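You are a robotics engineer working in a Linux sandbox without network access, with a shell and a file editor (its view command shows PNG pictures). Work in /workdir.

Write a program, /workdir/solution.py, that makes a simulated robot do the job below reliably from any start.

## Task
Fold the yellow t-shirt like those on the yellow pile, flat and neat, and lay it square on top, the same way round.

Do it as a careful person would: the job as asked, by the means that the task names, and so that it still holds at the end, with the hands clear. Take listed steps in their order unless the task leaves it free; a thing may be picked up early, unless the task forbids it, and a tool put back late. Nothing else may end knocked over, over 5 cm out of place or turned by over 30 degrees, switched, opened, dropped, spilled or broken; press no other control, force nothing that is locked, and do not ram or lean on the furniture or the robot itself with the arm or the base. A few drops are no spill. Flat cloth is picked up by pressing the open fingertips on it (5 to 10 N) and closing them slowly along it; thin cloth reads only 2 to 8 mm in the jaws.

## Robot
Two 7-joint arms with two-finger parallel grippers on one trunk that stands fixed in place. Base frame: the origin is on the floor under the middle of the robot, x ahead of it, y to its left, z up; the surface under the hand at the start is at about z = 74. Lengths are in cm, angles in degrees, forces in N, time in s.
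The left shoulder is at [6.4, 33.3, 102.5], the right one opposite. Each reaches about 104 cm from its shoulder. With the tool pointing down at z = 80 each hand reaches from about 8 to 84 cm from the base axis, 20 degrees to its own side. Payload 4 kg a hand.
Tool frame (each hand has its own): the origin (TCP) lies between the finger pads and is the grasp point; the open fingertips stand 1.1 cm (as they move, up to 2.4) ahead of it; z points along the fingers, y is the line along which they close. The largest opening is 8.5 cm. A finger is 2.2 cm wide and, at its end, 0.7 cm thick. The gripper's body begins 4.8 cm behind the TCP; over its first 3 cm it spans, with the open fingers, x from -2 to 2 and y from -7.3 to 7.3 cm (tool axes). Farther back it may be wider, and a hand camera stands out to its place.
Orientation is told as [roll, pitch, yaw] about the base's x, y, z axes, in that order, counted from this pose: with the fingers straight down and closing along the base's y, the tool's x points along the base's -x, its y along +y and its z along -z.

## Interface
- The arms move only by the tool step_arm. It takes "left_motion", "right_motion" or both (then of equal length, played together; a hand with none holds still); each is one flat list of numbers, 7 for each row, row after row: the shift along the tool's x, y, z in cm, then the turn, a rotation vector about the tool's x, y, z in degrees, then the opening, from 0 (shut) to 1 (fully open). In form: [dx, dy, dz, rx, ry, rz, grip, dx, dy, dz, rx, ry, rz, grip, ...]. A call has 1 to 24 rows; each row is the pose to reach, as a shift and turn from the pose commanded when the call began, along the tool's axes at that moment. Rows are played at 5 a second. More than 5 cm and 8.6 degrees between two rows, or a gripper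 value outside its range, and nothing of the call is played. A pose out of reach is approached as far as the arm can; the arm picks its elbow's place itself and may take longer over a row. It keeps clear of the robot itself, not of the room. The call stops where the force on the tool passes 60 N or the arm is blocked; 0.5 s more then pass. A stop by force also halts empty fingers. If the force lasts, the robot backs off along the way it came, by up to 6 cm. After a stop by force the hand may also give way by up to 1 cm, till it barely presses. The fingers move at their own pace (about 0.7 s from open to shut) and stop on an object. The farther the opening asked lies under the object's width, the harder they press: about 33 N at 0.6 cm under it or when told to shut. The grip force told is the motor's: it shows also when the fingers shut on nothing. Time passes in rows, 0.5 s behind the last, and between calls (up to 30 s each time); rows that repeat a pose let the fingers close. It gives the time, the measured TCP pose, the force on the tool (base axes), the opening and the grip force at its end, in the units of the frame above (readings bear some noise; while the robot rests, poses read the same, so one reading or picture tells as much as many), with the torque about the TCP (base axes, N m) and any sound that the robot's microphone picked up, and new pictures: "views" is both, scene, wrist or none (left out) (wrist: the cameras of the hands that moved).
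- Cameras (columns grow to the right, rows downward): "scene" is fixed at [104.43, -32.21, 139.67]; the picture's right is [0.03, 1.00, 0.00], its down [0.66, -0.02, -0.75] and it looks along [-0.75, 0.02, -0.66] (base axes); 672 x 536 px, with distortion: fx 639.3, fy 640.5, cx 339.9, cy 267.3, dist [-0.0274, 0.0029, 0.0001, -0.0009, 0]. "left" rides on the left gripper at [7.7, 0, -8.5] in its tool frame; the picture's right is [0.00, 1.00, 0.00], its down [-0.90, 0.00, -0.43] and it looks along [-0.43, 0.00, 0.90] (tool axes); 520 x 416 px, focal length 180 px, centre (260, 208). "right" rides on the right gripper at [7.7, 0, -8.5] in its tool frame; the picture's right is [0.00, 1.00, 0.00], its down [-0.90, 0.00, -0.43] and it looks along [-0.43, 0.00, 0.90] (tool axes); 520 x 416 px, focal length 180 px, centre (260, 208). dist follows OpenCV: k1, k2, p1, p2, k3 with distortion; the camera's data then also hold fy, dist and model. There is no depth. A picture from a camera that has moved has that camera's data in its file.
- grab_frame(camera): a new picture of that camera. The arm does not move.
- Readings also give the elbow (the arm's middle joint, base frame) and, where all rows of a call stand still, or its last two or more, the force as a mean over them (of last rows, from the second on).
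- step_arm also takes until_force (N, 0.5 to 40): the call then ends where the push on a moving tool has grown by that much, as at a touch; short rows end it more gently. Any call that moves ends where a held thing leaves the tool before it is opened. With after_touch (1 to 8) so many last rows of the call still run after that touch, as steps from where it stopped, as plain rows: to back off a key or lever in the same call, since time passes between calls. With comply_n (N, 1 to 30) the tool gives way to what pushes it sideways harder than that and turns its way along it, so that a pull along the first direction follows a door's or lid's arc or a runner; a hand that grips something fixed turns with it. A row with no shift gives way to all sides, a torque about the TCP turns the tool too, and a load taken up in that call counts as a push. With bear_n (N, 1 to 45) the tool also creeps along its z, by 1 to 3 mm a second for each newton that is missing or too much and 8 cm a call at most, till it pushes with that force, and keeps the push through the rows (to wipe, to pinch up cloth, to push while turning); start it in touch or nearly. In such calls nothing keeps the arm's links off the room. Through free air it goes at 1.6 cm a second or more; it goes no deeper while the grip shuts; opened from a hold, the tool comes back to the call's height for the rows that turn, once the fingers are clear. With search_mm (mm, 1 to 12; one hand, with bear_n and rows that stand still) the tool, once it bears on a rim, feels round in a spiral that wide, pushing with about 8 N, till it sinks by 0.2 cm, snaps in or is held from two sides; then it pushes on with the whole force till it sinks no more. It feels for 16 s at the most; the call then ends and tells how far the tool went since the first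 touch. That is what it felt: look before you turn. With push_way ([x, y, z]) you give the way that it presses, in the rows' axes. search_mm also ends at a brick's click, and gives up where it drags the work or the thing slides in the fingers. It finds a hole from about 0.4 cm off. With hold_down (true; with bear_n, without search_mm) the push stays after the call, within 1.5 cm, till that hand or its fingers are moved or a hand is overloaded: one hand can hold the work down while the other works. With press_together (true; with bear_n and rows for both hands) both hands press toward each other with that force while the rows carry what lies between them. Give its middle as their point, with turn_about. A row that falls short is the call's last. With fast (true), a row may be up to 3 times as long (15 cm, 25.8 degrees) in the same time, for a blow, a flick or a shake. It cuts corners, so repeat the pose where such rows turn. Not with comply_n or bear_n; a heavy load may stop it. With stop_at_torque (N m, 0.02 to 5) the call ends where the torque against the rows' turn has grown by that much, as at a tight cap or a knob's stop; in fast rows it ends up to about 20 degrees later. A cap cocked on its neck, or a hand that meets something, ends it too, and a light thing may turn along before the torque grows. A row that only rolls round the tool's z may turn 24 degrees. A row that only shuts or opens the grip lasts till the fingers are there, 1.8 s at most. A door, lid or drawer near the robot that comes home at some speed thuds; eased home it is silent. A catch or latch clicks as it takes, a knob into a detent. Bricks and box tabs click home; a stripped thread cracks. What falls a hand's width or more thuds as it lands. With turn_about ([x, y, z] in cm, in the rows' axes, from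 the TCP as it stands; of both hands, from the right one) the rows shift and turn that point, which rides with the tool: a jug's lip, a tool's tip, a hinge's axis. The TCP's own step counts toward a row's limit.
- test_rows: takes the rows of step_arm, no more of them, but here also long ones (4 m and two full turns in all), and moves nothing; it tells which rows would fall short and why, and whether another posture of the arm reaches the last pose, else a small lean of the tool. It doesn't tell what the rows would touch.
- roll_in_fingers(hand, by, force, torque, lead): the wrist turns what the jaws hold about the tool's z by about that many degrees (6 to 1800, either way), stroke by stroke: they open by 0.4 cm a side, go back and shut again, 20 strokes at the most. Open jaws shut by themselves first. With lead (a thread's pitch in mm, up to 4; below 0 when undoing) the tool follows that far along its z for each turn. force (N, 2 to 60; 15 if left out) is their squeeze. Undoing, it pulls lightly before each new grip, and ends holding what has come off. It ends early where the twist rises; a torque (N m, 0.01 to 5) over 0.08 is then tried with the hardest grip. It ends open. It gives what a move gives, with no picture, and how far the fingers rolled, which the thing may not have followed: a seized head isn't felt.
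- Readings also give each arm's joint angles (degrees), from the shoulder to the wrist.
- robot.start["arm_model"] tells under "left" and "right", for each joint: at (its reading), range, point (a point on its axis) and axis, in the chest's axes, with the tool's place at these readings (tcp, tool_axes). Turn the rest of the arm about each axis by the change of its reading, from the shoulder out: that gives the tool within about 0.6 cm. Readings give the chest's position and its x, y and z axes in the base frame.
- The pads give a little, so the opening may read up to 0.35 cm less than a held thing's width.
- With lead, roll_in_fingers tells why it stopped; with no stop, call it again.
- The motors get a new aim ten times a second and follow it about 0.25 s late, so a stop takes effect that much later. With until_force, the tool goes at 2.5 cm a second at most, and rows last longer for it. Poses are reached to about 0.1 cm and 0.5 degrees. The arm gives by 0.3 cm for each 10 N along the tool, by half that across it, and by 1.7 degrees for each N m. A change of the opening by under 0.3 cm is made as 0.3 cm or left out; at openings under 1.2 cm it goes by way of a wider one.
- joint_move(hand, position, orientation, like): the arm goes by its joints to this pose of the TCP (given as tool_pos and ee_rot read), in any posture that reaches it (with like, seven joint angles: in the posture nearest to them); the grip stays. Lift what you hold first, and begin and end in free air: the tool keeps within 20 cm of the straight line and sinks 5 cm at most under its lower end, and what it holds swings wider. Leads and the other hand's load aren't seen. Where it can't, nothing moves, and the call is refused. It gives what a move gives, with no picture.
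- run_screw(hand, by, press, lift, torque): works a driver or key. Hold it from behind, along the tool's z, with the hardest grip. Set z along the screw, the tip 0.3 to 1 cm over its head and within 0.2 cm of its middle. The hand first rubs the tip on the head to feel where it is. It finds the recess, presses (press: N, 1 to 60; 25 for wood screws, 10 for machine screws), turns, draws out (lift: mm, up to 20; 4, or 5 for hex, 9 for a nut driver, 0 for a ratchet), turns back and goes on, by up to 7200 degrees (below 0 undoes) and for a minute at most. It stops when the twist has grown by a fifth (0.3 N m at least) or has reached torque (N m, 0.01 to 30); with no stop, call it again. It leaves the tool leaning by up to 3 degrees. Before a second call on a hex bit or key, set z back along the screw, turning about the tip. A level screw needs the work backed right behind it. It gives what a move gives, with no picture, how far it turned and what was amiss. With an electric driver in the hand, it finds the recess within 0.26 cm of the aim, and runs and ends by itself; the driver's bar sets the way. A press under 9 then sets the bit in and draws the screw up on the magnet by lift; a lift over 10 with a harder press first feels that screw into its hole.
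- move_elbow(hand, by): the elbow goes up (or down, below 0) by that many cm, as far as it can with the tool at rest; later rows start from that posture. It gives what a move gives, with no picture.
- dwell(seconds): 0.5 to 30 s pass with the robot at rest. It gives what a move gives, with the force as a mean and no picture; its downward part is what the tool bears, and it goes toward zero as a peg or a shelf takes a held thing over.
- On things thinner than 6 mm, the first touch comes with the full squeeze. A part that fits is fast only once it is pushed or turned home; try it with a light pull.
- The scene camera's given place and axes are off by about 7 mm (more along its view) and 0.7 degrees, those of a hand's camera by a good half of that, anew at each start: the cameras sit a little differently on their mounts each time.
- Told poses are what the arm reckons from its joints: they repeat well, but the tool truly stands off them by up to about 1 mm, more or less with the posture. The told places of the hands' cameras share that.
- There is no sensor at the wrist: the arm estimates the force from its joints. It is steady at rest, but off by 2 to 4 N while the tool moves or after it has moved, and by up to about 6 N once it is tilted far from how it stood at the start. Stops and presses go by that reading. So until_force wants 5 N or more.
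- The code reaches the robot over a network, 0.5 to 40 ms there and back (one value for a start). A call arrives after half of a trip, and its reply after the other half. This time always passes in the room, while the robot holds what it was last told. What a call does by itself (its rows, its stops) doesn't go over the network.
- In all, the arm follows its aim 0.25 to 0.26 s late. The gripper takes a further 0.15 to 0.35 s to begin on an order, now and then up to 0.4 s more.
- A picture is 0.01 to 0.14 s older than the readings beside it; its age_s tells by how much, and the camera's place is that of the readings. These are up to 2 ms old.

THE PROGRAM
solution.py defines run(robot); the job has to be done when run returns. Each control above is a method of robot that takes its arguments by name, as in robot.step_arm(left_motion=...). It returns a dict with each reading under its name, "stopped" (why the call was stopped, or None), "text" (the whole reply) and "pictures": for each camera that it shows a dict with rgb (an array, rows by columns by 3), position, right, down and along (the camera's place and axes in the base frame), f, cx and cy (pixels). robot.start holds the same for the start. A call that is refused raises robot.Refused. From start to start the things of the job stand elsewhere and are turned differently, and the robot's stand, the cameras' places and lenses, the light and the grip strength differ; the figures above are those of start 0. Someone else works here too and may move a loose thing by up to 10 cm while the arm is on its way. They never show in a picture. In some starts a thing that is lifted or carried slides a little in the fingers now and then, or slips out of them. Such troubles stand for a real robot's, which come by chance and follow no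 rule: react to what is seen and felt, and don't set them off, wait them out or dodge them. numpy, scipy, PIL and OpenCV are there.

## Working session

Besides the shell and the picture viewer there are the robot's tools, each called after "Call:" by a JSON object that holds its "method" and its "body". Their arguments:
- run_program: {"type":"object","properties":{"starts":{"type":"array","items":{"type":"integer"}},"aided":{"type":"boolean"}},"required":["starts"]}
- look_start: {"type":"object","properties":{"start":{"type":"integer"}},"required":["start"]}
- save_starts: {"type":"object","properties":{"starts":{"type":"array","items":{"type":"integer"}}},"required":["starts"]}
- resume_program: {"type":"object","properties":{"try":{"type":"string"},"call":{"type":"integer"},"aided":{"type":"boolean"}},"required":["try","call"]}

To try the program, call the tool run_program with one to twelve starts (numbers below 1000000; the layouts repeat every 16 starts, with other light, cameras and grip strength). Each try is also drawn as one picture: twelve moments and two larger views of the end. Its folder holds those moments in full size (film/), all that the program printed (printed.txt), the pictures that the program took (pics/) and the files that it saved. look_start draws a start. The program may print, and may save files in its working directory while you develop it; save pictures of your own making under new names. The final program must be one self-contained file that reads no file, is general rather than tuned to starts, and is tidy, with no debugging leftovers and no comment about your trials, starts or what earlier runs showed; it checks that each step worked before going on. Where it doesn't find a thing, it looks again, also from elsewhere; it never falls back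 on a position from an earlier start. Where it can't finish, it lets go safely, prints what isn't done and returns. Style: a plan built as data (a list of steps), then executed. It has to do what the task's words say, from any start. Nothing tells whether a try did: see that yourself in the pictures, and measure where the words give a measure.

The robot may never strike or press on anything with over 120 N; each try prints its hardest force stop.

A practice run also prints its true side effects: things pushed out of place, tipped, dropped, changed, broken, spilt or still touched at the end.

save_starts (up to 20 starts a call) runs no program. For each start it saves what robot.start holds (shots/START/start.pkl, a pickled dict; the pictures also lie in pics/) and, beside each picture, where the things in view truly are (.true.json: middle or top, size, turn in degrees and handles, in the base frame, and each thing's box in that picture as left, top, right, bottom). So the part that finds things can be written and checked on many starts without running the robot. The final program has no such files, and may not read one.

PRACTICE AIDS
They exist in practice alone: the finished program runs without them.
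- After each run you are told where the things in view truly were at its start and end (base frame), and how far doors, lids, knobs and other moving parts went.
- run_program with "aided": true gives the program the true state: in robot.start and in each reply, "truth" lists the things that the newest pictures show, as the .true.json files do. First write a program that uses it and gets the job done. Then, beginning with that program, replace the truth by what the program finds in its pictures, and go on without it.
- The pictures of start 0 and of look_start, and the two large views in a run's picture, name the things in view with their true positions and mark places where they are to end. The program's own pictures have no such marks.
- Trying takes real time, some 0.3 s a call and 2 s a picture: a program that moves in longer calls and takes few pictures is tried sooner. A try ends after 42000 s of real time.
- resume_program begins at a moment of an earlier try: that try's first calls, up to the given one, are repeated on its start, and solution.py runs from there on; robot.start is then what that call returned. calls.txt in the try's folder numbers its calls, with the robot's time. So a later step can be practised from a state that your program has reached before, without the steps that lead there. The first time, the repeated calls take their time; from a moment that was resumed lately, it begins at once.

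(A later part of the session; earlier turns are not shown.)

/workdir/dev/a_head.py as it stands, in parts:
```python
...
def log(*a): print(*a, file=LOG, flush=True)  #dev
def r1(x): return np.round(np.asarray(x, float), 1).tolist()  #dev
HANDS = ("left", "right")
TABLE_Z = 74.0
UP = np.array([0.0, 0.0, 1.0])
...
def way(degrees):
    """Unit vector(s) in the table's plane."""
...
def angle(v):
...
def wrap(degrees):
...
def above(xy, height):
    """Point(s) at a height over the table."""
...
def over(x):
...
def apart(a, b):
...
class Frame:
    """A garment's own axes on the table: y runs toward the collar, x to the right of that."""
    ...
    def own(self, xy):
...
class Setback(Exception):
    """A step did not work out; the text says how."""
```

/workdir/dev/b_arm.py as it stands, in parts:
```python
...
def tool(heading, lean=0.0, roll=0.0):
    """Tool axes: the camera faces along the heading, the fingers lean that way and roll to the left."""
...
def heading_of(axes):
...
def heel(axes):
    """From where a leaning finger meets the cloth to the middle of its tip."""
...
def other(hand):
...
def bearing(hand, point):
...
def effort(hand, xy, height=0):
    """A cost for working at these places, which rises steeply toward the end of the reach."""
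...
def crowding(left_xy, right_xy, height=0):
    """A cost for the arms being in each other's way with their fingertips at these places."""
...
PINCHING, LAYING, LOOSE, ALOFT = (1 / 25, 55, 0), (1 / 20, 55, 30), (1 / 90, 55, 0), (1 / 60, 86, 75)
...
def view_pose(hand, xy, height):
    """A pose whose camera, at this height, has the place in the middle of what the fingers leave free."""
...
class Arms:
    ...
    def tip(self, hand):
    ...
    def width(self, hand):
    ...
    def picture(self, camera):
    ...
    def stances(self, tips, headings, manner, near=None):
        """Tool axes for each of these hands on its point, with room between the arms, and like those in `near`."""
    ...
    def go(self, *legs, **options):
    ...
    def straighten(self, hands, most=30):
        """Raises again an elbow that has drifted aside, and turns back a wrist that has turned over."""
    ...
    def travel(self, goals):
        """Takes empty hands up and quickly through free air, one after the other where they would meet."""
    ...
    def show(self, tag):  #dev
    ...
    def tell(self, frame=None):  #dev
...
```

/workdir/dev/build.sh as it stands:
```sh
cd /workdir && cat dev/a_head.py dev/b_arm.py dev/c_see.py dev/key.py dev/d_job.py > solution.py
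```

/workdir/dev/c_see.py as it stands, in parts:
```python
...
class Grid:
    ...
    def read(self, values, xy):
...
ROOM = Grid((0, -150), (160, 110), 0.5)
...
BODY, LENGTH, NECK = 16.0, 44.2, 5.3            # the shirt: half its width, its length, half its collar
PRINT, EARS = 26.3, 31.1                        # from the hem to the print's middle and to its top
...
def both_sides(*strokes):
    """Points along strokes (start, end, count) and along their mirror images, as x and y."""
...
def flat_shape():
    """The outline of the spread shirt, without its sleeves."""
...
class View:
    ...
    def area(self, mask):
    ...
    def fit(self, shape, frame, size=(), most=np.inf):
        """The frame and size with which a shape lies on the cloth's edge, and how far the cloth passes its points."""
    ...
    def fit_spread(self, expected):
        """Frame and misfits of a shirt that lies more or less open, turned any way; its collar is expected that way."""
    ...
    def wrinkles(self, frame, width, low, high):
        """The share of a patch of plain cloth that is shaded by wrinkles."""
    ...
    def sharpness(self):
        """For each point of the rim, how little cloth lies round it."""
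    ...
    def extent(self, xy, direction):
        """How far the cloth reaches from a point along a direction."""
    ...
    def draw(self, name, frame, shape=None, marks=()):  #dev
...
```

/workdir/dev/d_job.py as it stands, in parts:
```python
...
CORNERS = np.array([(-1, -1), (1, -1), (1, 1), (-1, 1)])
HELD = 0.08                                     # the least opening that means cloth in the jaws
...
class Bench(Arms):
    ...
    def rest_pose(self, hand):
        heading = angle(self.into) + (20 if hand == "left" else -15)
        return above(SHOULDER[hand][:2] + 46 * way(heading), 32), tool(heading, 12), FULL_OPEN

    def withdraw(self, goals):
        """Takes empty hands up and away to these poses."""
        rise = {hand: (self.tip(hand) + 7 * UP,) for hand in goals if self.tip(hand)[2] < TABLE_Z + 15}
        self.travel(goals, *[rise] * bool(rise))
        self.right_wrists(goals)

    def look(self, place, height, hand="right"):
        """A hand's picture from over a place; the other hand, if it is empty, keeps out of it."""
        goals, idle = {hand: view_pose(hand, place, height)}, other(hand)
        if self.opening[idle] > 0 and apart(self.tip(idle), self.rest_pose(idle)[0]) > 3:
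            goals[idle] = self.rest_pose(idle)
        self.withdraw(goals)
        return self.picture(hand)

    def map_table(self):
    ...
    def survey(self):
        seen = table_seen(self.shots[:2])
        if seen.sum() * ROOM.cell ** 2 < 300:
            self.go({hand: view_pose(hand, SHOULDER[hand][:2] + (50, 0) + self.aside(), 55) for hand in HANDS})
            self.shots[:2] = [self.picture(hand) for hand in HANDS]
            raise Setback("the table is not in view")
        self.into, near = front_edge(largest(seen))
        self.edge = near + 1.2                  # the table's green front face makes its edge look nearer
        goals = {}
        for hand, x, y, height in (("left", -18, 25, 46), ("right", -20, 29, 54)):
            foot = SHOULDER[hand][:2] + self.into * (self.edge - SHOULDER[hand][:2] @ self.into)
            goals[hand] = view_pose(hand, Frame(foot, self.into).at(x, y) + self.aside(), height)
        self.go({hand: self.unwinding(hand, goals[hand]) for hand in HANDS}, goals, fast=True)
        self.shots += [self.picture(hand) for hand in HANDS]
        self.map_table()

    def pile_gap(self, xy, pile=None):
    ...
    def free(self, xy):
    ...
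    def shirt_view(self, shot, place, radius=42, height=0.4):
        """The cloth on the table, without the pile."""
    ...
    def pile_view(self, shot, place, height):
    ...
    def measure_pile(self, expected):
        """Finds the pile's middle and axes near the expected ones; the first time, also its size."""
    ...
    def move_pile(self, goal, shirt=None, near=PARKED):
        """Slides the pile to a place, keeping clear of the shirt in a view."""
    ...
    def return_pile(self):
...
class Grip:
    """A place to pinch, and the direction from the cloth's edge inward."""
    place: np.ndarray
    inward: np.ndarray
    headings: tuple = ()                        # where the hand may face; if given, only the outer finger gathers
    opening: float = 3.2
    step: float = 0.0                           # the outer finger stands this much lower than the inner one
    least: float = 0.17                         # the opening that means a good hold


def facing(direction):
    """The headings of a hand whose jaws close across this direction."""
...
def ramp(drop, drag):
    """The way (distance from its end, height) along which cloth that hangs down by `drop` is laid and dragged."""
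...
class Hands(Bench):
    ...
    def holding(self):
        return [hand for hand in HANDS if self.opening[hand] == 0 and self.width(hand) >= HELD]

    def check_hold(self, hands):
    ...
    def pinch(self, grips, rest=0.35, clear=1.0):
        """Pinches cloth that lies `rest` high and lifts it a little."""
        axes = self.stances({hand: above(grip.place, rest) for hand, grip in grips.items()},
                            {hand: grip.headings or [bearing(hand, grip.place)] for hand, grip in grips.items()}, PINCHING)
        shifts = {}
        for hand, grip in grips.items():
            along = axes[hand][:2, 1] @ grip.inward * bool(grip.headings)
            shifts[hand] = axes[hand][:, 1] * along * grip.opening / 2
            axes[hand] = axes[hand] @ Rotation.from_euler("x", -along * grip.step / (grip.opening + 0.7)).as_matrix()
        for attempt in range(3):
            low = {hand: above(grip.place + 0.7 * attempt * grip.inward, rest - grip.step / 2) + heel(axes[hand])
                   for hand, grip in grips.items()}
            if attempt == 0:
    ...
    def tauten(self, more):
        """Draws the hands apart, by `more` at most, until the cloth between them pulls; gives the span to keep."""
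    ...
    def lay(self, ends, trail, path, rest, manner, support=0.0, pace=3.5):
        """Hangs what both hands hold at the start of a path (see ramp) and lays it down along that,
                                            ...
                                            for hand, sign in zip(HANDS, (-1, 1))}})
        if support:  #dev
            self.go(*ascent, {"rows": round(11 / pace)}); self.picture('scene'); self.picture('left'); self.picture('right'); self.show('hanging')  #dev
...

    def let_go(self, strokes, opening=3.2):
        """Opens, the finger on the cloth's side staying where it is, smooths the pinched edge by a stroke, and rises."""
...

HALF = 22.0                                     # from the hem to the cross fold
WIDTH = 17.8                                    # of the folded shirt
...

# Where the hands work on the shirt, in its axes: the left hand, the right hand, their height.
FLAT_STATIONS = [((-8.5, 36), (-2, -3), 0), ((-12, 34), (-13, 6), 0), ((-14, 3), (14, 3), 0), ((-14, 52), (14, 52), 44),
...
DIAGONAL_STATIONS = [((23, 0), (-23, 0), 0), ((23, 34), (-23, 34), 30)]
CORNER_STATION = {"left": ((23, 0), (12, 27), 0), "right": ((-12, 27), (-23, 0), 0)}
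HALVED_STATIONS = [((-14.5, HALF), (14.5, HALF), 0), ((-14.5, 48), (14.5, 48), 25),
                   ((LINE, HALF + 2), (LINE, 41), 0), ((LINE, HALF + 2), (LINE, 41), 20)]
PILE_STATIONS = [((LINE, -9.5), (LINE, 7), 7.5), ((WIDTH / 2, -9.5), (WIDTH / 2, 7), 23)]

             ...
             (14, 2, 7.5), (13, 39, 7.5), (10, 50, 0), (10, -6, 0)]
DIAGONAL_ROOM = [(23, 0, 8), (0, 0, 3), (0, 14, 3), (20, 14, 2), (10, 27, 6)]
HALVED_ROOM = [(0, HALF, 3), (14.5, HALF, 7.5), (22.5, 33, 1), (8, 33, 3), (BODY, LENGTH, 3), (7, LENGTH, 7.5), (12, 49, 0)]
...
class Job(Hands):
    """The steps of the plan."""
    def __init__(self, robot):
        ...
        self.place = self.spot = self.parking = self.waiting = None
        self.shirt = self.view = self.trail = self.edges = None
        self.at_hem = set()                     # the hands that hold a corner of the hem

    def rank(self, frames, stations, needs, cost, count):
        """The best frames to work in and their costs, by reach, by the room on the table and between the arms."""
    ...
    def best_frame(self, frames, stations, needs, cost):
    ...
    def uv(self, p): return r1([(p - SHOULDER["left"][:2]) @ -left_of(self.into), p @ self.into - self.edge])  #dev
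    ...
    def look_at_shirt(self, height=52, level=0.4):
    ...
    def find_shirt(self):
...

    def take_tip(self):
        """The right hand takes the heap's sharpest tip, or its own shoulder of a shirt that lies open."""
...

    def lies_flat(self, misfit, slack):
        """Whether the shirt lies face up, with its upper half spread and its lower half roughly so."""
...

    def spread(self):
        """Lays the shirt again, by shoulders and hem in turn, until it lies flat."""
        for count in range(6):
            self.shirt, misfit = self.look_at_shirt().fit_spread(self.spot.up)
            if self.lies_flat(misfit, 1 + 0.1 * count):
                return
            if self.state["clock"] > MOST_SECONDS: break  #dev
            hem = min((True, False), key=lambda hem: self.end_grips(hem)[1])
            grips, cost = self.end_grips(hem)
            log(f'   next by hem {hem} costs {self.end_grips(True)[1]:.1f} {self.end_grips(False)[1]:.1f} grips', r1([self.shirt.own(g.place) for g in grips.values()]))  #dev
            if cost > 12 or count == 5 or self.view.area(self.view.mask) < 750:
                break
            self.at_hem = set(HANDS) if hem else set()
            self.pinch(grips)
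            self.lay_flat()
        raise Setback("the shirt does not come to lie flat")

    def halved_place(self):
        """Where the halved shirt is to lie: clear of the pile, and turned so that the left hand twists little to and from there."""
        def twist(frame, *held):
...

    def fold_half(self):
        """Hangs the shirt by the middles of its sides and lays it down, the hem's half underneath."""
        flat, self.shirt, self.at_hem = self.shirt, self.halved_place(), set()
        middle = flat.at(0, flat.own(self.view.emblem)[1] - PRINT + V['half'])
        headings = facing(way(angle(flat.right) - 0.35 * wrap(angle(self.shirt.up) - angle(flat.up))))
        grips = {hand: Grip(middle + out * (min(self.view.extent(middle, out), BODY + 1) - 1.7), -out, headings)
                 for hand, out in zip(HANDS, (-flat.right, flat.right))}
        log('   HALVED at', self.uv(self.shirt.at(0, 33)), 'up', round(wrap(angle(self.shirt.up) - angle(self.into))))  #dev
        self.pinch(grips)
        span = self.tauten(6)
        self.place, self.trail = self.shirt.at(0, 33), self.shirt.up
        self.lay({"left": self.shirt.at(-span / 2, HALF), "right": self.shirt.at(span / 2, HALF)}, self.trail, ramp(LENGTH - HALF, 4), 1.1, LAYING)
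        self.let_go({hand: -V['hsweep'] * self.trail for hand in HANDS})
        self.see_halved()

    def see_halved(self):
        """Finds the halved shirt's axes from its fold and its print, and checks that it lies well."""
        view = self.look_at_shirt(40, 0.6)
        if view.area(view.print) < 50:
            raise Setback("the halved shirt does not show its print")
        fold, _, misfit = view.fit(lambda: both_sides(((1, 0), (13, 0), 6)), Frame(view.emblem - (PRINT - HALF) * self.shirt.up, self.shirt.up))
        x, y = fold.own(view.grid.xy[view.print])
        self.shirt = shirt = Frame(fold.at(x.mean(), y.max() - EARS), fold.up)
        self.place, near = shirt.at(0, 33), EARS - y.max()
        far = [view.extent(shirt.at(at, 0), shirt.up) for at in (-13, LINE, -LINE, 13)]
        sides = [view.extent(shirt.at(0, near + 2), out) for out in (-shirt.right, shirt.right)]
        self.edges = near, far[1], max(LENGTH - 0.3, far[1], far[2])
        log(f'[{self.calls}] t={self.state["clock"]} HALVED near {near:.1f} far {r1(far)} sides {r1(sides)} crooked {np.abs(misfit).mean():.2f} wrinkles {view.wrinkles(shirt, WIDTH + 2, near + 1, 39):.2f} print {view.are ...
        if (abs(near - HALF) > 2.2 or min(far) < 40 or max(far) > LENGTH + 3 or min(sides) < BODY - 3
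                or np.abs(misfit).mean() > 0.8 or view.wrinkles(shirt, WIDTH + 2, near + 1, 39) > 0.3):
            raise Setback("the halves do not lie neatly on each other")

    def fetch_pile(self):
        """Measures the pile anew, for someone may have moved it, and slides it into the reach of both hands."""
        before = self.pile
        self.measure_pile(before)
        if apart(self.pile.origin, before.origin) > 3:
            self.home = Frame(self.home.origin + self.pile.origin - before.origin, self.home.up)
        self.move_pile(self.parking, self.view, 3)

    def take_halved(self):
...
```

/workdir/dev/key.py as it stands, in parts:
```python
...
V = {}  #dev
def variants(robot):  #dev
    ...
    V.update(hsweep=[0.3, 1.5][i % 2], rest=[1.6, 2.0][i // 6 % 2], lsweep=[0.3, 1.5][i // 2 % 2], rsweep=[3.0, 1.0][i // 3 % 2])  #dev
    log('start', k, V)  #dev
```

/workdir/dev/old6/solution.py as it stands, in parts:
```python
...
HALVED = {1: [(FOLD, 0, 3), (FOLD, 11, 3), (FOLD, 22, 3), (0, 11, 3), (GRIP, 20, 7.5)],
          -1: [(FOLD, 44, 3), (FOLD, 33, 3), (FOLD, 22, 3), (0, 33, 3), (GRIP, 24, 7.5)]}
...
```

View /workdir/pics/v.png

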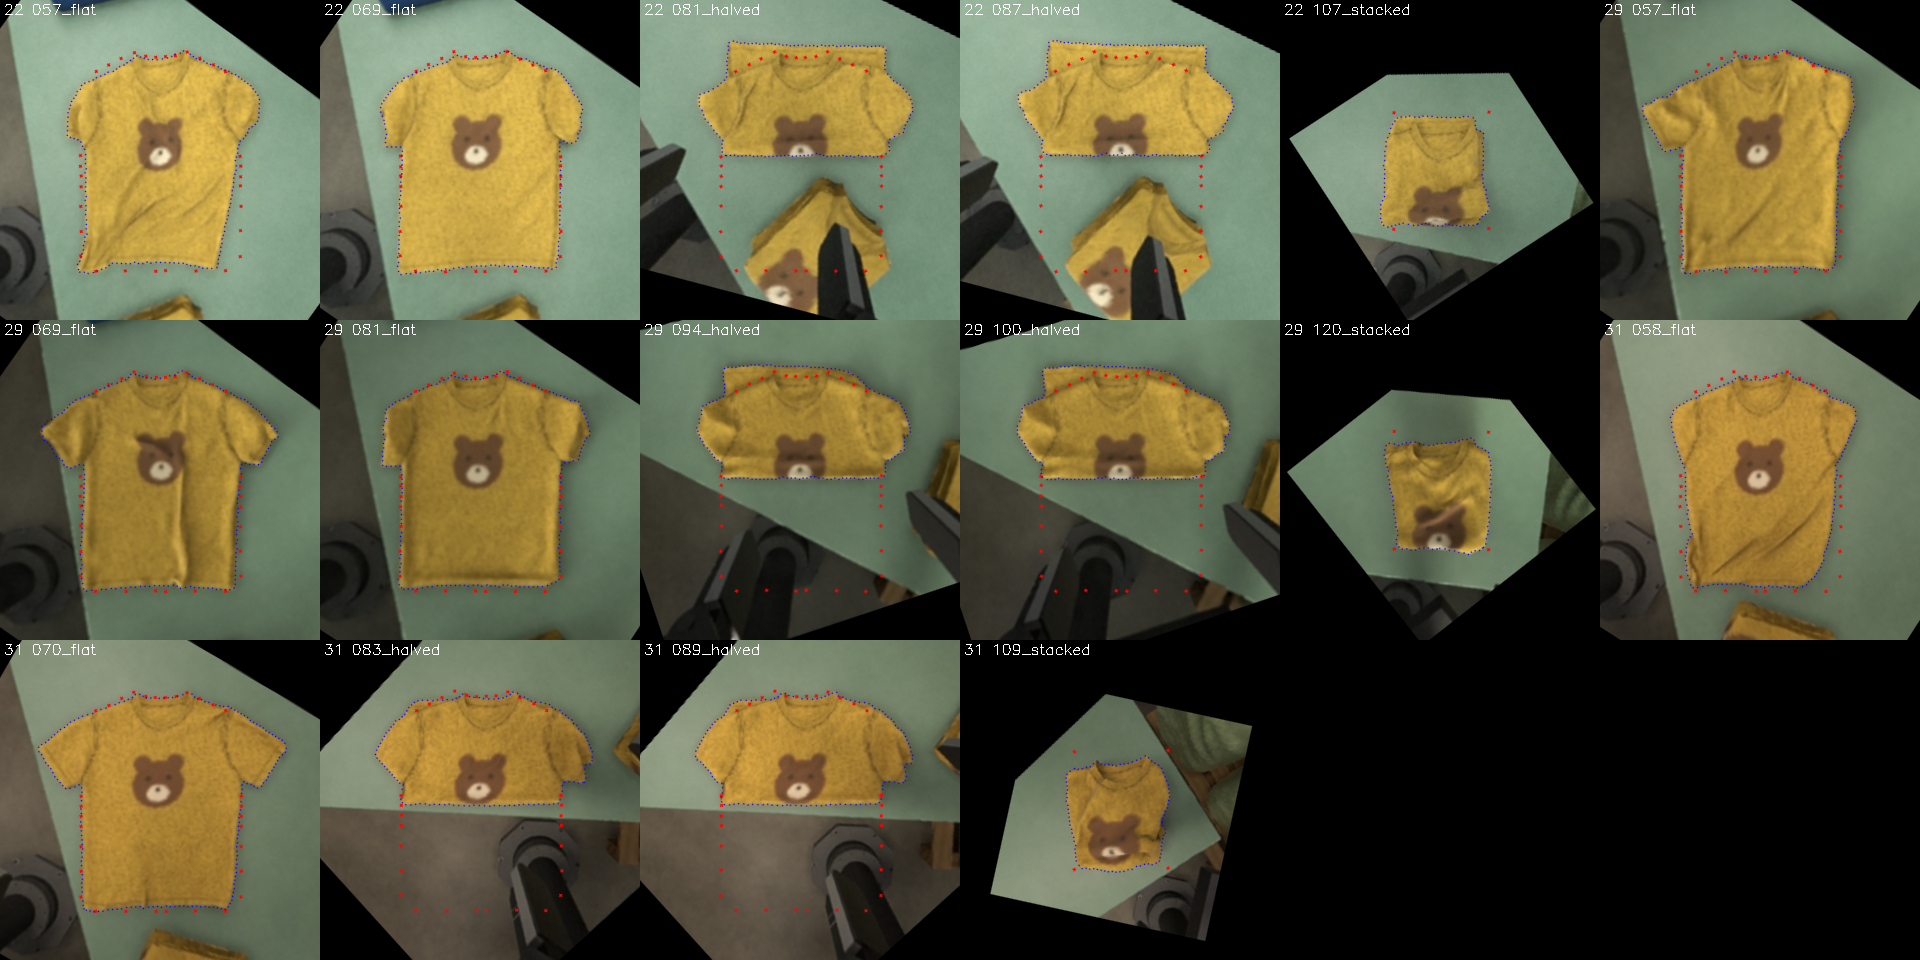

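```bash
cd /workdir; cp dev/d_job.py dev/d_job9.py; python3 - <<'EOF'
s=open('dev/d_job.py').read()
def rep(a,b,n=1):
    global s
    assert s.count(a)>=1,(a,s.count(a))
    if n==1: assert s.count(a)==1,(a,s.count(a))
    s=s.replace(a,b)
def cut(a,b,new):
    global s
    i=s.index(a); j=s.index(b,i) if b else len(s)
    s=s[:i]+new+s[j:]
rep("+ 46 * way(heading)","+ 52 * way(heading)")
cut("    def withdraw(self","    def look(self","")
rep("self.withdraw(","self.travel(",0)
rep("""        self.shots += [self.picture(hand) for hand in HANDS]
        self.map_table()""","""        self.shots += [self.picture(hand) for hand in HANDS]
        self.straighten(HANDS)
        self.map_table()""")
rep("""    step: float = 0.0                           # the outer finger stands this much lower than the inner one
""","")
rep("""            axes[hand] = axes[hand] @ Rotation.from_euler("x", -along * grip.step / (grip.opening + 0.7)).as_matrix()
""","")
rep("""            low = {hand: above(grip.place + 0.7 * attempt * grip.inward, rest - grip.step / 2) + heel(axes[hand])
                   for hand, grip in grips.items()}""","""            low = {hand: above(grip.place + 0.7 * attempt * grip.inward, rest) + heel(axes[hand]) for hand, grip in grips.items()}""")
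rep("""        shifts = {}
        for hand, grip in grips.items():
            along = axes[hand][:2, 1] @ grip.inward * bool(grip.headings)
            shifts[hand] = axes[hand][:, 1] * along * grip.opening / 2
""","""        shifts = {hand: axes[hand][:, 1] * (axes[hand][:2, 1] @ grip.inward) * bool(grip.headings) * grip.opening / 2
                  for hand, grip in grips.items()}
""")
rep("self.opening[hand] == 0 and self.width(hand) >= HELD]","self.opening[hand] == 0 and HELD <= self.width(hand) < 1.5]")
cut("        if support:  #dev","    def let_go(",'''        for legs in filter(None, (ascent + [{"rows": round(11 / pace)}], descent[1:-3], descent[-3:])):
            self.go(*legs)
            self.check_hold(HANDS)
            if support: self.picture('scene'); self.picture('left'); self.picture('right'); self.show('zigzag')  #dev
        self.show(f'laid, turn {turn:.0f}')  #dev

''')
cut("HALF = 22.0 ","# Where the hands work",'''HALF = 22.2                                     # from the hem to the cross fold
LINE = -7.5                                     # the halved shirt is carried along this line
ZIGZAG = [(-3, 34), (15.6, 15.5), (8, 10)]      # the way (see ramp) along which it is laid on the pile
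PATS = [(6.3, -5), (6.3, 4.5), (-6.3, 4.5), (-6.3, -5)]

# Parts of the shirt: how far from the hem they are held, and what hangs lowest from them.
LEVEL = {"hem": 3.5, "shoulder": 39.0, "sleeve": 35.0}
TAIL = {"hem": "sleeve", "waist": "sleeve", "sleeve": "hem", "shoulder": "hem", "neck": "hem", None: "hem"}

''')
cut("CORNER_STATION =","HALVED_STATIONS",'')
rep("((WIDTH / 2, -9.5), (WIDTH / 2, 7), 23)]","((9, -9.5), (9, 7), 23)]")
rep("DIAGONAL_ROOM = [(23, 0, 8), (0, 0, 3), (0, 14, 3), (20, 14, 2), (10, 27, 6)]","DIAGONAL_ROOM = [(23, 0, 8), (0, 0, 3), (0, 14, 3), (20, 14, 2), (10, 27, 6), (0, 28, 5)]")
cut("        self.shirt = self.view = self.trail","    def rank(",'''        self.shirt = self.view = self.edges = None
        self.parts = {}                         # what part of the shirt each hand took last
        self.lead = None, "neck"                # where to pick the shirt up (None: by its sharpest tip), and what part that is
        self.aligned = False                    # whether it last hung with its side seams at its edges
        self.stacked = False                    # whether it may lie on the pile

''')
cut("    def take_tip(self)","    def lies_flat(",'''    def take(self, part, grips, **heights):
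        self.lead = None, None
        self.parts.update(dict.fromkeys(grips, part))
        self.pinch(grips, **heights)

    def pick_up(self):
        """The right hand takes the shirt off the pile, or off the table."""
        stacked, self.stacked = self.stacked, False
        if stacked:
            self.travel({"left": self.rest_pose("left")})
            self.take(None, {"right": Grip(self.pile.at(4.5, 4), -self.pile.right, opening=3.0)}, rest=self.top + 1.5, clear=3.5)
            self.go({"right": (self.tip("right") + 25 * UP,)})
            return
        view, (place, part) = self.find_shirt(), self.lead
        scores = view.sharpness() if place is None else -apart(view.rim, place) / 20
        point, inward = view.grip(scores - over(effort("right", view.rim) - 2) / 10 - over(5 - self.free(view.rim)) / 30
                                  - over(1.5 - ROOM.read(self.inside, view.rim)))
        view.draw(f'v{self.calls:03d}_tip', self.spot, marks=[point]); self.tell(self.spot); log('   lead', part, place is not None)  #dev
        if V['again'] and part == 'neck': part = None  #dev
        self.take(part, {"right": Grip(point + 1.8 * inward, inward, opening=3.5)}, clear=2.5)

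    def draw_out(self):
        """Hangs the shirt from one hand and draws it out on the table; the other hand takes its far end.
        Unless the hands then hold the ends of a diagonal, the same is done again from that end."""
        holder = self.holding()[0]
        taker, part = other(holder), self.parts[holder]
        first, last = (self.spot.at(-10, 47), self.spot.at(-2, -3))[::1 if holder == "right" else -1]
        top, tail = above(first, 52), first + 0.22 * (last - first)
        self.place, self.stacked, self.overlap = self.spot.at(0, LENGTH / 2), False, np.zeros(2)
        self.go({holder: (above(self.tip(holder)[:2], np.clip(self.tip(holder)[2] - TABLE_Z + 14, 0, 52)),)},
                {holder: (top, tool(bearing(holder, top)))}, {"rows": 2}, {holder: (above(last, 11), tool(bearing(holder, last)))})
        self.check_hold([holder])
        self.show(f'drawn out by {holder} {part}')  #dev
        self.travel({taker: view_pose(taker, tail, 30)})
        view = self.shirt_view(self.picture(taker), tail, 24)
        point, inward = view.grip(apart(view.rim, last))
        view.draw(f'v{self.calls:03d}_tail', self.spot, marks=[point]); self.tell(self.spot)  #dev
        if effort(taker, point) > 50 or ROOM.read(self.inside, point) < 0:
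            raise Setback("the shirt's far end is out of reach")
        self.take(TAIL[part], {taker: Grip(point + 1.8 * inward, inward, opening=3.5)})
        if part not in ("neck", "sleeve", "hem"):
            self.clear([holder])
            self.draw_out()

    def open_out(self):
        """Lays the shirt by its diagonal, and one hand takes the rim that lies farthest from that: where the diagonal
        ends at the neck, this is the hem's other corner; where it ends at a sleeve, it is the other shoulder."""
        by_neck = "neck" in self.parts.values()
        (taker,) = (hand for hand in HANDS if self.parts[hand] == ("neck" if by_neck else "hem"))
        keeper, span, side = other(taker), self.tauten(12), -1 if taker == "left" else 1
        regrip = {keeper: (23 * side, 0), taker: (12 * side, 27) if by_neck else (0, 27)}
        x, y, turn = (a.ravel() for a in np.meshgrid(np.arange(-14, 23, 3), np.arange(14, 48, 3), np.arange(-70, 31, 10)))
        frame = self.best_frame(Frame(self.spot.at(x, y), way(angle(-self.spot.up) + turn)),
                                DIAGONAL_STATIONS + [(regrip["left"], regrip["right"], 0)] * (1 + (taker == "left")),
                                DIAGONAL_ROOM, np.hypot(x - 10, y - 26) / 15 + np.abs(turn + 20) / 30)
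        self.lay({"left": frame.at(span / 2, 0), "right": frame.at(-span / 2, 0)}, frame.up, ramp(27 if by_neck else 30, 7), 1.3, LOOSE)
        self.let_go({taker: -frame.up})
        place, held = frame.at(6 * side * by_neck, 17), frame.at(side * span / 2, 0)
        view = self.shirt_view(self.look(place, 44, taker), place)
        x, y = frame.own(view.rim)
        point, inward = view.grip(0.94 * y + 0.34 * side * x - 9 * over(apart(view.rim, held) - 34) if by_neck
                                  else y - over(np.abs(x + 2 * side) - 3))
        view.draw(f'v{self.calls:03d}_corner', self.spot, marks=[point]); self.tell(self.spot); log('   corner', taker, by_neck, r1(frame.own(point)), round(apart(point, held), 1), 'effort', round(effort(taker, point), 1))  #dev
        if frame.own(point)[1] < 12 or ROOM.read(self.inside, point) < 0 or effort(taker, point) > 50:
            raise Setback("no second hold shows within reach")
        self.take("hem" if by_neck else "shoulder", {taker: Grip(point + 2 * inward, inward, opening=3.5)})
        self.lay_flat()
        self.lead = self.tip(taker)[:2], self.parts[taker]

    def lay_flat(self):
        """Lays the shirt, held by its hem or by its top, on the working place."""
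        span, y = self.tauten(14), np.mean([LEVEL[part] for part in self.parts.values()])
        by_hem = y < HALF
        trail = self.spot.up if by_hem else -self.spot.up
        self.lay({"left": self.spot.at(-span / 2, y), "right": self.spot.at(span / 2, y)}, trail, ramp(max(y + 1.7, LENGTH - y), 8), 0.9, LOOSE)
        self.let_go({hand: -1.5 * trail for hand in HANDS})
        self.place, self.aligned = self.spot.at(0, LENGTH / 2), not by_hem and span > 26

    def end_grips(self, part):
        """Grips on the corners of the hem, the shoulders or the sleeves, and a cost for laying the shirt by them."""
        view, grips = self.view, {}
        x, y = self.shirt.own(view.rim)
        for hand, side in zip(HANDS, (-x, x) if view.face_up else (x, -x)):
            scores = {"hem": np.minimum(side, BODY + 2) - y, "shoulder": side + 0.75 * y - 3 * over(side - 14.5),
                      "sleeve": side - 0.3 * np.abs(y - 33) - over(26 - y)}[part]
            point, inward = view.grip(scores - 9 * over(1 - ROOM.read(self.inside, view.rim)))
            grips[hand] = Grip(point + 2.3 * inward, inward, facing(self.shirt.right), 3.0)
        left, right = (grips[hand].place for hand in HANDS)
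        return grips, (effort("left", left) / 3 + effort("right", right) / 3 + crowding(left, right) / 3 + over(20 - apart(left, right))
                       + over(abs(wrap(angle(right - left) - angle(self.spot.right))) - 110))

    def next_holds(self):
        """The parts to lay the shirt by next, best first: only a wide hold at its top brings the side seams to its edges."""
        left, right = (grip.place for grip in self.end_grips("shoulder")[0].values())
        top = "shoulder" if apart(left, right) > (20 if self.parts["left"] == "hem" else 23) else "sleeve"
        return ("hem", top) if self.aligned else (top, "hem")

''')
cut("    def spread(self)","    def halved_place(",'''    def spread(self):
        """Lays the shirt again, by its top and its hem in turn, until it lies flat."""
        for count in range(6):
            self.shirt, misfit = self.look_at_shirt().fit_spread(self.spot.up)
            if self.lies_flat(misfit, 1 + 0.1 * count):
                return
            if self.view.area(self.view.mask) < 950 or np.abs(misfit).mean() > 3:
                raise Setback("the shirt does not lie open")
            self.lead = self.shirt.at(20 if self.view.face_up else -20, 35), "sleeve"
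            parts = [part for part in self.next_holds() if self.end_grips(part)[1] < 12]
            log('   holds', [(p, round(self.end_grips(p)[1], 1), r1([self.shirt.own(g.place) for g in self.end_grips(p)[0].values()])) for p in self.next_holds()])  #dev
            if self.state["clock"] > V['stop']: break  #dev
            if not parts or count == 5:
                break
            self.take(parts[0], self.end_grips(parts[0])[0])
            self.lay_flat()
        raise Setback("the shirt does not come to lie flat")

''')
cut("    def fold_half(self)",None,'''    def fold_half(self):
        """Hangs the shirt by the middles of its sides and lays it down, the hem's half underneath."""
        flat, self.shirt, self.aligned = self.shirt, self.halved_place(), False
        middle = flat.at(0, flat.own(self.view.emblem)[1] - PRINT + HALF)
        headings = facing(way(angle(flat.right) - 0.35 * wrap(angle(self.shirt.up) - angle(flat.up))))
        log('   HALVED at', self.uv(self.shirt.at(0, 33)), 'up', round(wrap(angle(self.shirt.up) - angle(self.into))))  #dev
        self.take("waist", {hand: Grip(middle + out * (min(self.view.extent(middle, out), BODY + 1) - 1.7), -out, headings)
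                            for hand, out in zip(HANDS, (-flat.right, flat.right))})
        span, trail = self.tauten(6), self.shirt.up
        self.lay({"left": self.shirt.at(-span / 2, HALF), "right": self.shirt.at(span / 2, HALF)}, trail, ramp(LENGTH - HALF, 4), 1.1, LAYING)
        self.let_go({hand: -1.5 * trail for hand in HANDS})
        self.place = self.shirt.at(0, 33)

    def see_halved(self):
        """Finds the halved shirt's axes from its fold and its print, and checks that it lies well."""
        self.lead = self.shirt.at(24, 34), "sleeve"
        view = self.look_at_shirt(40, 0.6)
        if view.area(view.print) < 50:
            raise Setback("the halved shirt does not show its print")
        fold, _, misfit = view.fit(lambda: both_sides(((1, 0), (13, 0), 6)), Frame(view.emblem - (PRINT - HALF) * self.shirt.up, self.shirt.up))
        x, y = fold.own(view.grid.xy[view.print])
        self.shirt = shirt = Frame(fold.at(x.mean(), y.max() - EARS), fold.up)
        self.place, near = shirt.at(0, 33), EARS - y.max()
        far = [view.extent(shirt.at(at, 0), shirt.up) for at in (-13, LINE, -LINE, 13)]
        sides = [view.extent(shirt.at(0, near + 2), out) for out in (-shirt.right, shirt.right)]
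        self.edges = near, max(LENGTH - 0.3, far[1], far[2])
        log(f'[{self.calls}] t={self.state["clock"]} HALVED near {near:.1f} far {r1(far)} sides {r1(sides)} crooked {np.abs(misfit).mean():.2f} wrinkles {view.wrinkles(shirt, 20, near + 1, 39):.2f} print {view.area(view.print):.0f}'); view.draw(f'v{self.calls:03d}_halved', shirt, flat_shape()); self.tell(shirt)  #dev
        if (abs(near - 22) > 2.3 or min(far) < 38.5 or max(far) > LENGTH + 3.5 or min(sides) < BODY - 3
                or np.abs(misfit).mean() > 0.8 or view.wrinkles(shirt, 20, near + 1, 39) > 0.3):
            raise Setback("the halves do not lie neatly on each other")

    def fetch_pile(self):
        """Measures the pile anew, for someone may have moved it, and slides it into the reach of both hands."""
        before = self.pile
        self.measure_pile(before)
        if apart(self.pile.origin, before.origin) > 3:
            self.home = Frame(self.home.origin + self.pile.origin - before.origin, self.home.up)
        self.move_pile(self.parking, self.view, 3.5)

    def take_halved(self):
        """Pinches both ends of the line of a side fold; at the collar the fingers gather the hem as well."""
        self.see_halved()
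        shirt, near = self.shirt, self.edges[0]
        planned = self.stances({hand: above(self.pile.at(*at), self.top + 1.5) for hand, at in zip(HANDS, PILE_STATIONS[0])},
                               {"left": facing(self.pile.up)[:1], "right": facing(self.pile.up)}, LAYING)
        headings = {hand: [heading_of(planned[hand]) + angle(shirt.up) - angle(self.pile.up)] for hand in HANDS}
        self.take("waist", {"left": Grip(shirt.at(LINE, near + V['near']), shirt.up, headings["left"]),
                            "right": Grip(shirt.at(LINE, min(2 * near - 1.4, 41.4)), -shirt.up, headings["right"], 4.2, 0.27)}, rest=0.6)
        self.parts["right"] = None

    def stack(self):
        """Lays the hanging shirt on the pile in a zigzag, which folds both of its sides under."""
        levels = np.array([self.shirt.own(self.tip(hand)[:2])[1] for hand in HANDS]) - np.mean(self.edges) + 0.4
        log('   held at', r1([self.shirt.own(self.tip(h)[:2]) for h in HANDS]), 'middle', round(np.mean(self.edges), 1))  #dev
        more = V['more'] if V['more'] is not None else self.tauten(3) - (levels[1] - levels[0])  #dev
        levels += np.array([-0.5, 0.5]) * more  #dev
        self.stacked = True
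        self.lay({hand: self.pile.at(LINE + 0.9, y) for hand, y in zip(HANDS, levels)}, self.pile.right, ZIGZAG, 2.0, LAYING, self.top, 2.5)
        self.let_go({hand: -0.3 * self.pile.right for hand in HANDS})

    def pat(self):
        """Pats the side folds flat, and feels that the shirt is there."""
        with suppress(Setback): self.check_stack()  #dev
        points, felt = [self.pile.at(*at) for at in PATS], []
        axes = self.stances({"right": above(points[1], self.top + 2)}, {"right": facing(self.pile.right)}, PINCHING)["right"]
        self.travel({"right": (above(points[0], self.top + 14), axes, 6.5), "left": self.rest_pose("left")})
        for point in points:
            self.go({"right": (above(self.tip("right")[:2], self.top + 7),)}, {"right": (above(point, self.top + 7),)},
                    {"right": (above(point, self.top + 4.5),)})
            self.go({"right": (above(point, self.top - 1),), "step": 0.5}, until_force=6)
            felt.append(self.tip("right")[2] - TABLE_Z - self.top)
        self.go({"right": (self.tip("right") + 7 * UP,)})
        log('   felt', r1(felt))  #dev
        self.stacked = max(felt) > 0
        if min(felt) < -0.2:
            raise Setback("the shirt does not cover the pile")

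    def check_stack(self):
        pile, self.overlap = self.pile, np.zeros(2)
        view = self.pile_view(self.measure_pile(pile), pile.origin, self.top + 2.5)
        self.overlap, self.pile = np.array(pile.own(self.pile.origin)), pile
        overhang = (np.abs(pile.own(view.rim)).max(1) - self.half).max()
        x, y = pile.own(view.grid.xy[view.print]) if view.face_up else (np.full(1, np.inf),) * 2
        offset = max(abs(x.mean()), abs(y.max() - EARS + np.mean(self.edges)))
        rx, ry = pile.own(view.rim); log(f'[{self.calls}] t={self.state["clock"]} ON PILE x {r1([rx.min(), rx.max()])} y {r1([ry.min(), ry.max()])} half {r1(self.half)} overhang {overhang:.1f} print off {x.mean():.1f} {y.max() - EARS + np.mean(self.edges):.1f} wrinkles {view.wrinkles(pile, 16, -10, 6):.2f} overlap {r1(self.overlap)}'); view.draw(f'v{self.calls:03d}_stacked', Frame(pile.at(0, -20), pile.up), (CORNERS * self.half + (0, 20)).T); self.picture('scene'); self.tell(pile); self.picture('left')  #dev
        if overhang > 2.3 or offset > 3 or view.wrinkles(pile, 16, -10, 6) > 0.45:
            raise Setback("the shirt does not lie neatly on the pile")

    def carrier(self, height):
        """A hand that holds the shirt above this height, by a known part if possible."""
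        hands = [hand for hand in HANDS[::-1] if hand in self.holding() and self.tip(hand)[2] > TABLE_Z + height]
        return max(hands, key=lambda hand: self.parts[hand] is not None, default=None)

    def clear(self, hands):
        """Opens these hands and takes them out of the way."""
        shut = {hand: np.zeros(2) for hand in hands if self.opening[hand] == 0}
        if shut:
            self.let_go(shut)
        if self.into is not None:
            self.travel({hand: self.rest_pose(hand) for hand in hands})

    def recover(self, carrier):
        """After a setback: clears the hands, but for one that is to carry on with the shirt."""
        for _ in range(3):
            with suppress(Setback):
                self.straighten(HANDS, 45)
                return self.clear([hand for hand in HANDS if hand != carrier])

    def put_down(self, hand):
        """Lays down the shirt that hangs from a hand."""
        top, end = above(self.spot.at(-4, 42), 50), above(self.spot.at(-8, 10), 6)
        with suppress(Setback):
            self.go({hand: (above(self.tip(hand)[:2], 45),)}, {hand: (top, tool(bearing(hand, top)))}, {hand: (end, tool(bearing(hand, end)))})
        self.recover(None)


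@dataclass
class Step:
    aim: str
    action: Callable
    fallback: str                               # the step to go back to when this one does not work out
    carry: float = 16                           # a hand that then holds the shirt higher than this draws it out anew


PLAN = [
    Step("map the table", Job.survey, "map the table"),
    Step("find the pile", Job.find_pile, "map the table"),
    Step("choose the working place", Job.choose_places, "map the table"),
    Step("clear the working place", Job.clear_place, "clear the working place"),
    Step("pick up the shirt", Job.pick_up, "pick up the shirt"),
    Step("draw the shirt out", Job.draw_out, "pick up the shirt", carry=1),
    Step("open the shirt out", Job.open_out, "pick up the shirt", carry=0),
    Step("spread the shirt face up", Job.spread, "pick up the shirt"),
    Step("fold the shirt in half", Job.fold_half, "spread the shirt face up"),
    Step("check the halved shirt", Job.see_halved, "pick up the shirt"),
    Step("bring the pile in reach of both hands", Job.fetch_pile, "bring the pile in reach of both hands"),
    Step("take the halved shirt", Job.take_halved, "check the halved shirt"),
    Step("fold the shirt's sides onto the pile", Job.stack, "pat the shirt flat", carry=3),
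    Step("pat the shirt flat", Job.pat, "clear the working place"),
    Step("check the shirt on the pile", Job.check_stack, "clear the working place"),
    Step("put the pile back", Job.return_pile, "put the pile back"),
]
MOST_SETBACKS, MOST_SECONDS = 12, 700


def run(robot):
    variants(robot)  #dev
    job, aims = Job(robot), [step.aim for step in PLAN]
    at, failed = 0, []
    while at < len(PLAN):
        step = PLAN[at]
        log(f'== {step.aim} t={job.state["clock"]} call {job.calls}')  #dev
        if job.state['clock'] > V['stop'] + 40 * (at > 11) and at != 7: log('END (cut)'); return  #dev
        try:
            step.action(job)
            if at > 3: job.picture('scene')  #dev
            if at == 14 and V.pop('redo', 0) and job.state['clock'] < V['stop'] - 85: raise Setback('forced redo')  #dev
            at += 1
        except (Setback, ValueError, IndexError, KeyError, TypeError) as trouble:
            if not isinstance(trouble, Setback): import traceback; log(traceback.format_exc())  #dev
            print(f"Could not {step.aim}: {trouble}.")
            log('   SETBACK', trouble); job.show('setback'); job.picture('scene')  #dev
            if job.state['clock'] > V['stop']: log('END (cut)'); return  #dev
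            failed.append(step.aim)
            spent = len(failed) > MOST_SETBACKS or job.state["clock"] > MOST_SECONDS
            carrier = job.carrier(step.carry)
            job.recover(carrier)
            if carrier and (spent or failed[-3:] == [step.aim] * 3):
                job.put_down(carrier)
                at = aims.index("pick up the shirt")
            else:
                at = aims.index("draw the shirt out" if carrier else step.fallback)
            if spent:
                at = min(at, aims.index(step.aim)) if carrier else aims.index(step.aim)
                break
    undone = aims[at:]
    if undone and job.home is not None:
        with suppress(Setback):
            job.return_pile()
            undone.pop()
    print("Not done: " + "; ".join(undone) + "." if undone else "The shirt lies folded on the pile.")
    log('END', job.state['clock'], undone)  #dev
''')
open('dev/d_job.py','w').write(s)
h=open('dev/a_head.py').read()
if 'Callable' not in h: open('dev/a_head.py','w').write("from collections.abc import Callable\n"+h)
k=open('dev/key.py').read().split('\n')
k=k[:5]+["    V.update(again=i % 3 == 1, redo=i % 3 != 1, more=[0, 0.8, None][i // 2 % 3], near=[1.9, 1.3][i // 6 % 2], stop=375)  #dev","    log('start', k, V)  #dev",""]
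open('dev/key.py','w').write('\n'.join(k))
EOF
cat dev/key.py | cut -c1-200; bash dev/build.sh; OMP_NUM_THREADS=1 python3 dev/mockrun.py 1 2>&1 | tail -20; grep -v "truth\|^    [lr]:" /tmp/mr/1/log.txt | cut -c1-200
```

```text
KEY={(49.0, -57.0): 0, (44.0, -53.0): 1, (42.0, -56.0): 2, (43.0, -57.0): 3, (49.0, -59.0): 4, (32.0, -48.0): 5, (42.0, -46.0): 6, (44.0, -62.0): 7, (45.0, -11.0): 8, (38.0, -57.0): 9, (48.0, -25.0): 
V = {}  #dev
def variants(robot):  #dev
    p = np.array(robot.start['right_tool_pos'][:2]); k = KEY[min(KEY, key=lambda q: np.linalg.norm(p - q))]  #dev
    i = [0, 1, 2, 3, 5, 6, 8, 9, 10, 13, 14, 15, 4, 7, 11, 12].index(k)  #dev
    V.update(again=i % 3 == 1, redo=i % 3 != 1, more=[0, 0.8, None][i // 2 % 3], near=[1.9, 1.3][i // 6 % 2], stop=375)  #dev
    log('start', k, V)  #dev
  MOCK: joint_move right
  MOCK: joint_move right
Could not pat the shirt flat: the shirt does not cover the pile.
Could not pick up the shirt: the shirt is not on the table.
Could not pick up the shirt: the shirt is not on the table.
Could not pick up the shirt: the shirt is not on the table.
Could not pick up the shirt: the shirt is not on the table.
Could not pick up the shirt: the shirt is not on the table.
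Could not pick up the shirt: the shirt is not on the table.
  MOCK: joint_move right
Could not pick up the shirt: the shirt is not on the table.
Could not pick up the shirt: the shirt is not on the table.
Could not pick up the shirt: the shirt is not on the table.
Could not pick up the shirt: the shirt is not on the table.
Could not pick up the shirt: the shirt is not on the table.
Could not pick up the shirt: the shirt is not on the table.
  MOCK: joint_move right
  MOCK: joint_move right
Not done: pick up the shirt; draw the shirt out; open the shirt out; spread the shirt face up; fold the shirt in half; check the halved shirt; bring the pile in reach of both hands; take the halved shirt; fold the shirt's sides onto the pile; pat the shirt flat; check the shirt on the pile.
1 time 311 calls 296 short 0 gap 18 {}
start 1 {'again': True, 'redo': False, 'more': 0, 'near': 1.9, 'stop': 375}
== map the table t=0.0 call 0
== find the pile t=3.4 call 3
   pile candidates [([36.6, -63.2], [19.2, 22.3], np.float64(0.29))]
== choose the working place t=10.1 call 9
   PLACES spot [6.1, 22.8] up 85 cost 1.2; pile [49.6, 30.7] up -10 to [46.6, 17.8] own [-0.6, -13.2] cost 2.9 lean 30; early 0.0 late 0.5
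== clear the working place t=10.1 call 9
   push [-0.6, -13.2] from [51.8, -85.0] roll 0 lean 0
[14] pushed, blocked False t=24.2 
   swing right [-46, 40, 1, 74, 0, 66, -8] -> [-43.6, -4.2, 0.0, 111.7, 0.0, 62.5, 0.0]
     done [-44, -4, 0, 112, 0, 62, 0] 30.1 None
== pick up the shirt t=30.1 call 19
   swing right [-44, -4, 0, 112, 0, 62, 0] -> [-1.6, 23.0, 0.0, 78.8, 0.0, 68.2, 0.0]
     done [-2, 23, 0, 78, 0, 68, 0] 34.1 None
   lead neck False
   pinch right at [75.6, -29.3, 74.4] head 3 lean 0 shift 0.0 touch (-0.41, np.float64(9.1)) F 0 12.1 width 0.46 t=40.7
== draw the shirt out t=40.7 call 27
[29] drawn out by right None t=47.7 
   pinch left at [75.8, -15.4, 74.8] head -35 lean 24 shift 0.0 touch (-0.42, np.float64(9.3)) F 0 13.9 width 0.46 t=54.1
[40] drawn out by left hem t=64.8 
   pinch right at [51.0, -50.8, 74.4] head -22 lean 0 shift 0.0 touch (-0.42, np.float64(9.3)) F 0 12.3 width 0.46 t=71.5
== open the shirt out t=71.5 call 48
   tauten 48.5 -> 49.5 taut False F [0, 0, 0] [0, 0, 0] w 0.46 0.46
   best frame cost 1.3
[52] laid, turn 38 t=80.7 
   corner left False [-0.4, 26.0] 35.6 effort 0.6
   pinch left at [53.8, -42.5, 74.9] head -58 lean 32 shift 0.0 touch (-0.42, np.float64(9.5)) F 0 14.6 width 0.46 t=89.3
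   tauten 33.3 -> 40.0 taut True F [0, 0, 0] [0, 0, 0] w 0.46 0.46
[64] laid, turn -5 t=101.0 
== spread the shirt face up t=102.9 call 66
[68] t=104.7 FLAT top 0.49 max 1.7 low 0.44 wrinkles 0.02 area 1561 print 98 at [0.0, 27.3] middle [3.6, 22.0] turn 0
   holds [('hem', np.float64(0.1), [[-14.1, 1.2], [14.1, 0.9]]), ('shoulder', np.float64(0.3), [[-13.6, 39.0], [13.6, 38.7]])]
   pinch left at [45.7, -42.2, 74.9] head -49 lean 30 shift 1.0 touch (-0.42, np.float64(10.2)) F 0 15.2 width 0.46 t=110.8
   pinch right at [63.7, -63.6, 74.5] head -49 lean 10 shift 1.1 touch (-0.43, np.float64(11.9)) F 0 15.6 width 0.46 t=110.8
   tauten 28.0 -> 30.0 taut True F [0, 0, 0] [0, 0, 0] w 0.46 0.46
[77] laid, turn 0 t=121.8 
[80] t=125.8 FLAT top 0.50 max 1.6 low 0.46 wrinkles 0.02 area 1560 print 98 at [-0.1, 27.3] middle [-0.9, 23.6] turn -1
== fold the shirt in half t=125.8 call 81
   best frame cost 1.8
   HALVED at [7.4, 21.3] up 25
   pinch left at [60.9, -23.0, 74.6] head -29 lean 14 shift 0.6 touch (-0.43, np.float64(10.9)) F 0 14.9 width 0.46 t=131.8
   pinch right at [78.5, -44.4, 74.4] head -29 lean 5 shift 0.6 touch (-0.42, np.float64(11.4)) F 0 14.7 width 0.46 t=131.8
   tauten 27.3 -> 29.3 taut True F [0, 0, 0] [0, 0, 0] w 0.46 0.46
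[90] laid, turn -61 t=140.7 
== check the halved shirt t=142.6 call 92
[94] t=144.8 HALVED near 21.0 far [42.2, 42.2, 42.3, 41.9] sides [15.7, 15.9] crooked 0.05 wrinkles 0.00 print 102
== bring the pile in reach of both hands t=144.8 call 95
   swing right [-10, 22, -11, 82, 5, 67, -4] -> [-43.8, -3.7, 0.0, 111.2, 0.0, 62.5, 0.0]
     done [-44, -3, 0, 111, 0, 62, 0] 148.8 None
== take the halved shirt t=148.8 call 98
   swing right [-44, -3, 0, 111, 0, 62, 0] -> [-2.5, 23.5, 0.0, 78.0, 0.0, 68.5, 0.0]
     done [-3, 24, 0, 78, 0, 69, 0] 152.8 None
[100] t=152.8 HALVED near 20.8 far [41.9, 41.9, 42.0, 41.8] sides [15.8, 16.0] crooked 0.07 wrinkles 0.00 print 102
   pinch left at [61.5, -25.7, 75.3] head -19 lean 40 shift 0.0 touch (-0.42, np.float64(4.8)) F 0 11.0 width 0.46 t=159.0
   pinch right at [77.9, -31.4, 74.7] head -19 lean 10 shift 0.0 touch (-0.43, np.float64(4.3)) F 0 9.1 width 0.46 t=159.0
== fold the shirt's sides onto the pile t=159.0 call 106
   held at [[-7.5, 23.3], [-7.5, 40.6]] middle 32.3
[110] zigzag t=163.7 
[114] zigzag t=166.4 
[118] zigzag t=169.1 
[118] laid, turn -36 t=169.1 
== pat the shirt flat t=170.8 call 120
   swing right [-36, 37, 2, 79, -2, 66, -17] -> [-43.8, -3.6, 0.0, 111.1, 0.0, 62.5, 0.0]
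     done [-44, -3, 0, 111, 0, 62, 0] 176.8 None
[124] t=177.5 ON PILE x [-8.8, 8.2] y [-10.8, 10.8] half [9.4, 11.8] overhang -0.6 print off inf inf wrinkles 0.30 overlap [-0.1, 0.6]
   swing right [-44, -3, 0, 111, 0, 62, 0] -> [-52.1, 12.2, 0.0, 108.7, 0.0, 59.1, 87.2]
     done [-52, 12, 0, 108, 0, 59, 87] 182.4 None
   felt [-0.5, -0.5, -0.5, -0.5]
   SETBACK the shirt does not cover the pile
[138] setback t=201.2 
== clear the working place t=203.1 call 140
== pick up the shirt t=203.1 call 140
   SETBACK the shirt is not on the table
[150] setback t=208.2 
== pick up the shirt t=209.7 call 152
   SETBACK the shirt is not on the table
[162] setback t=214.8 
== pick up the shirt t=216.4 call 164
   SETBACK the shirt is not on the table
[174] setback t=221.4 
== pick up the shirt t=223.0 call 176
   SETBACK the shirt is not on the table
[186] setback t=228.1 
== pick up the shirt t=229.7 call 188
   SETBACK the shirt is not on the table
[198] setback t=234.8 
== pick up the shirt t=236.4 call 200
   SETBACK the shirt is not on the table
[210] setback t=241.4 
   swing right [-39, 20, 30, 78, -12, 72, 10] -> [-59.5, 19.3, 0.0, 77.4, 0.0, 71.3, -0.0]
     done [-60, 20, 0, 77, 0, 71, 0] 247.0 None
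== pick up the shirt t=247.0 call 213
   SETBACK the shirt is not on the table
[223] setback t=252.2 
== pick up the shirt t=253.7 call 225
   SETBACK the shirt is not on the table
[235] setback t=258.8 
== pick up the shirt t=260.3 call 237
   SETBACK the shirt is not on the table
[247] setback t=265.4 
== pick up the shirt t=267.0 call 249
   SETBACK the shirt is not on the table
[259] setback t=272.1 
== pick up the shirt t=273.6 call 261
   SETBACK the shirt is not on the table
[271] setback t=278.7 
== pick up the shirt t=280.3 call 273
   SETBACK the shirt is not on the table
[283] setback t=285.4 
   swing right [-39, 20, 30, 78, -12, 72, 10] -> [-59.5, 19.2, 0.0, 77.5, 0.0, 71.3, 0.0]
     done [-60, 20, 0, 77, 0, 71, 0] 291.0 None
   push [0.6, 12.8] from [27.6, -49.5] roll 20 lean 9
   swing right [-60, 20, 0, 77, 0, 71, 0] -> [-13.3, 3.9, 0.0, 126.7, 0.0, 55.2, -41.7]
     done [-12, 4, 2, 126, 26, 58, -55] 295.0 None
[292] pushed, blocked False t=308.1 
END 310.5 ['pick up the shirt', 'draw the shirt out', 'open the shirt out', 'spread the shirt face up', 'fold the shirt in half', 'check the halved shirt', 'bring the pile in reach of both hands', 'ta
```

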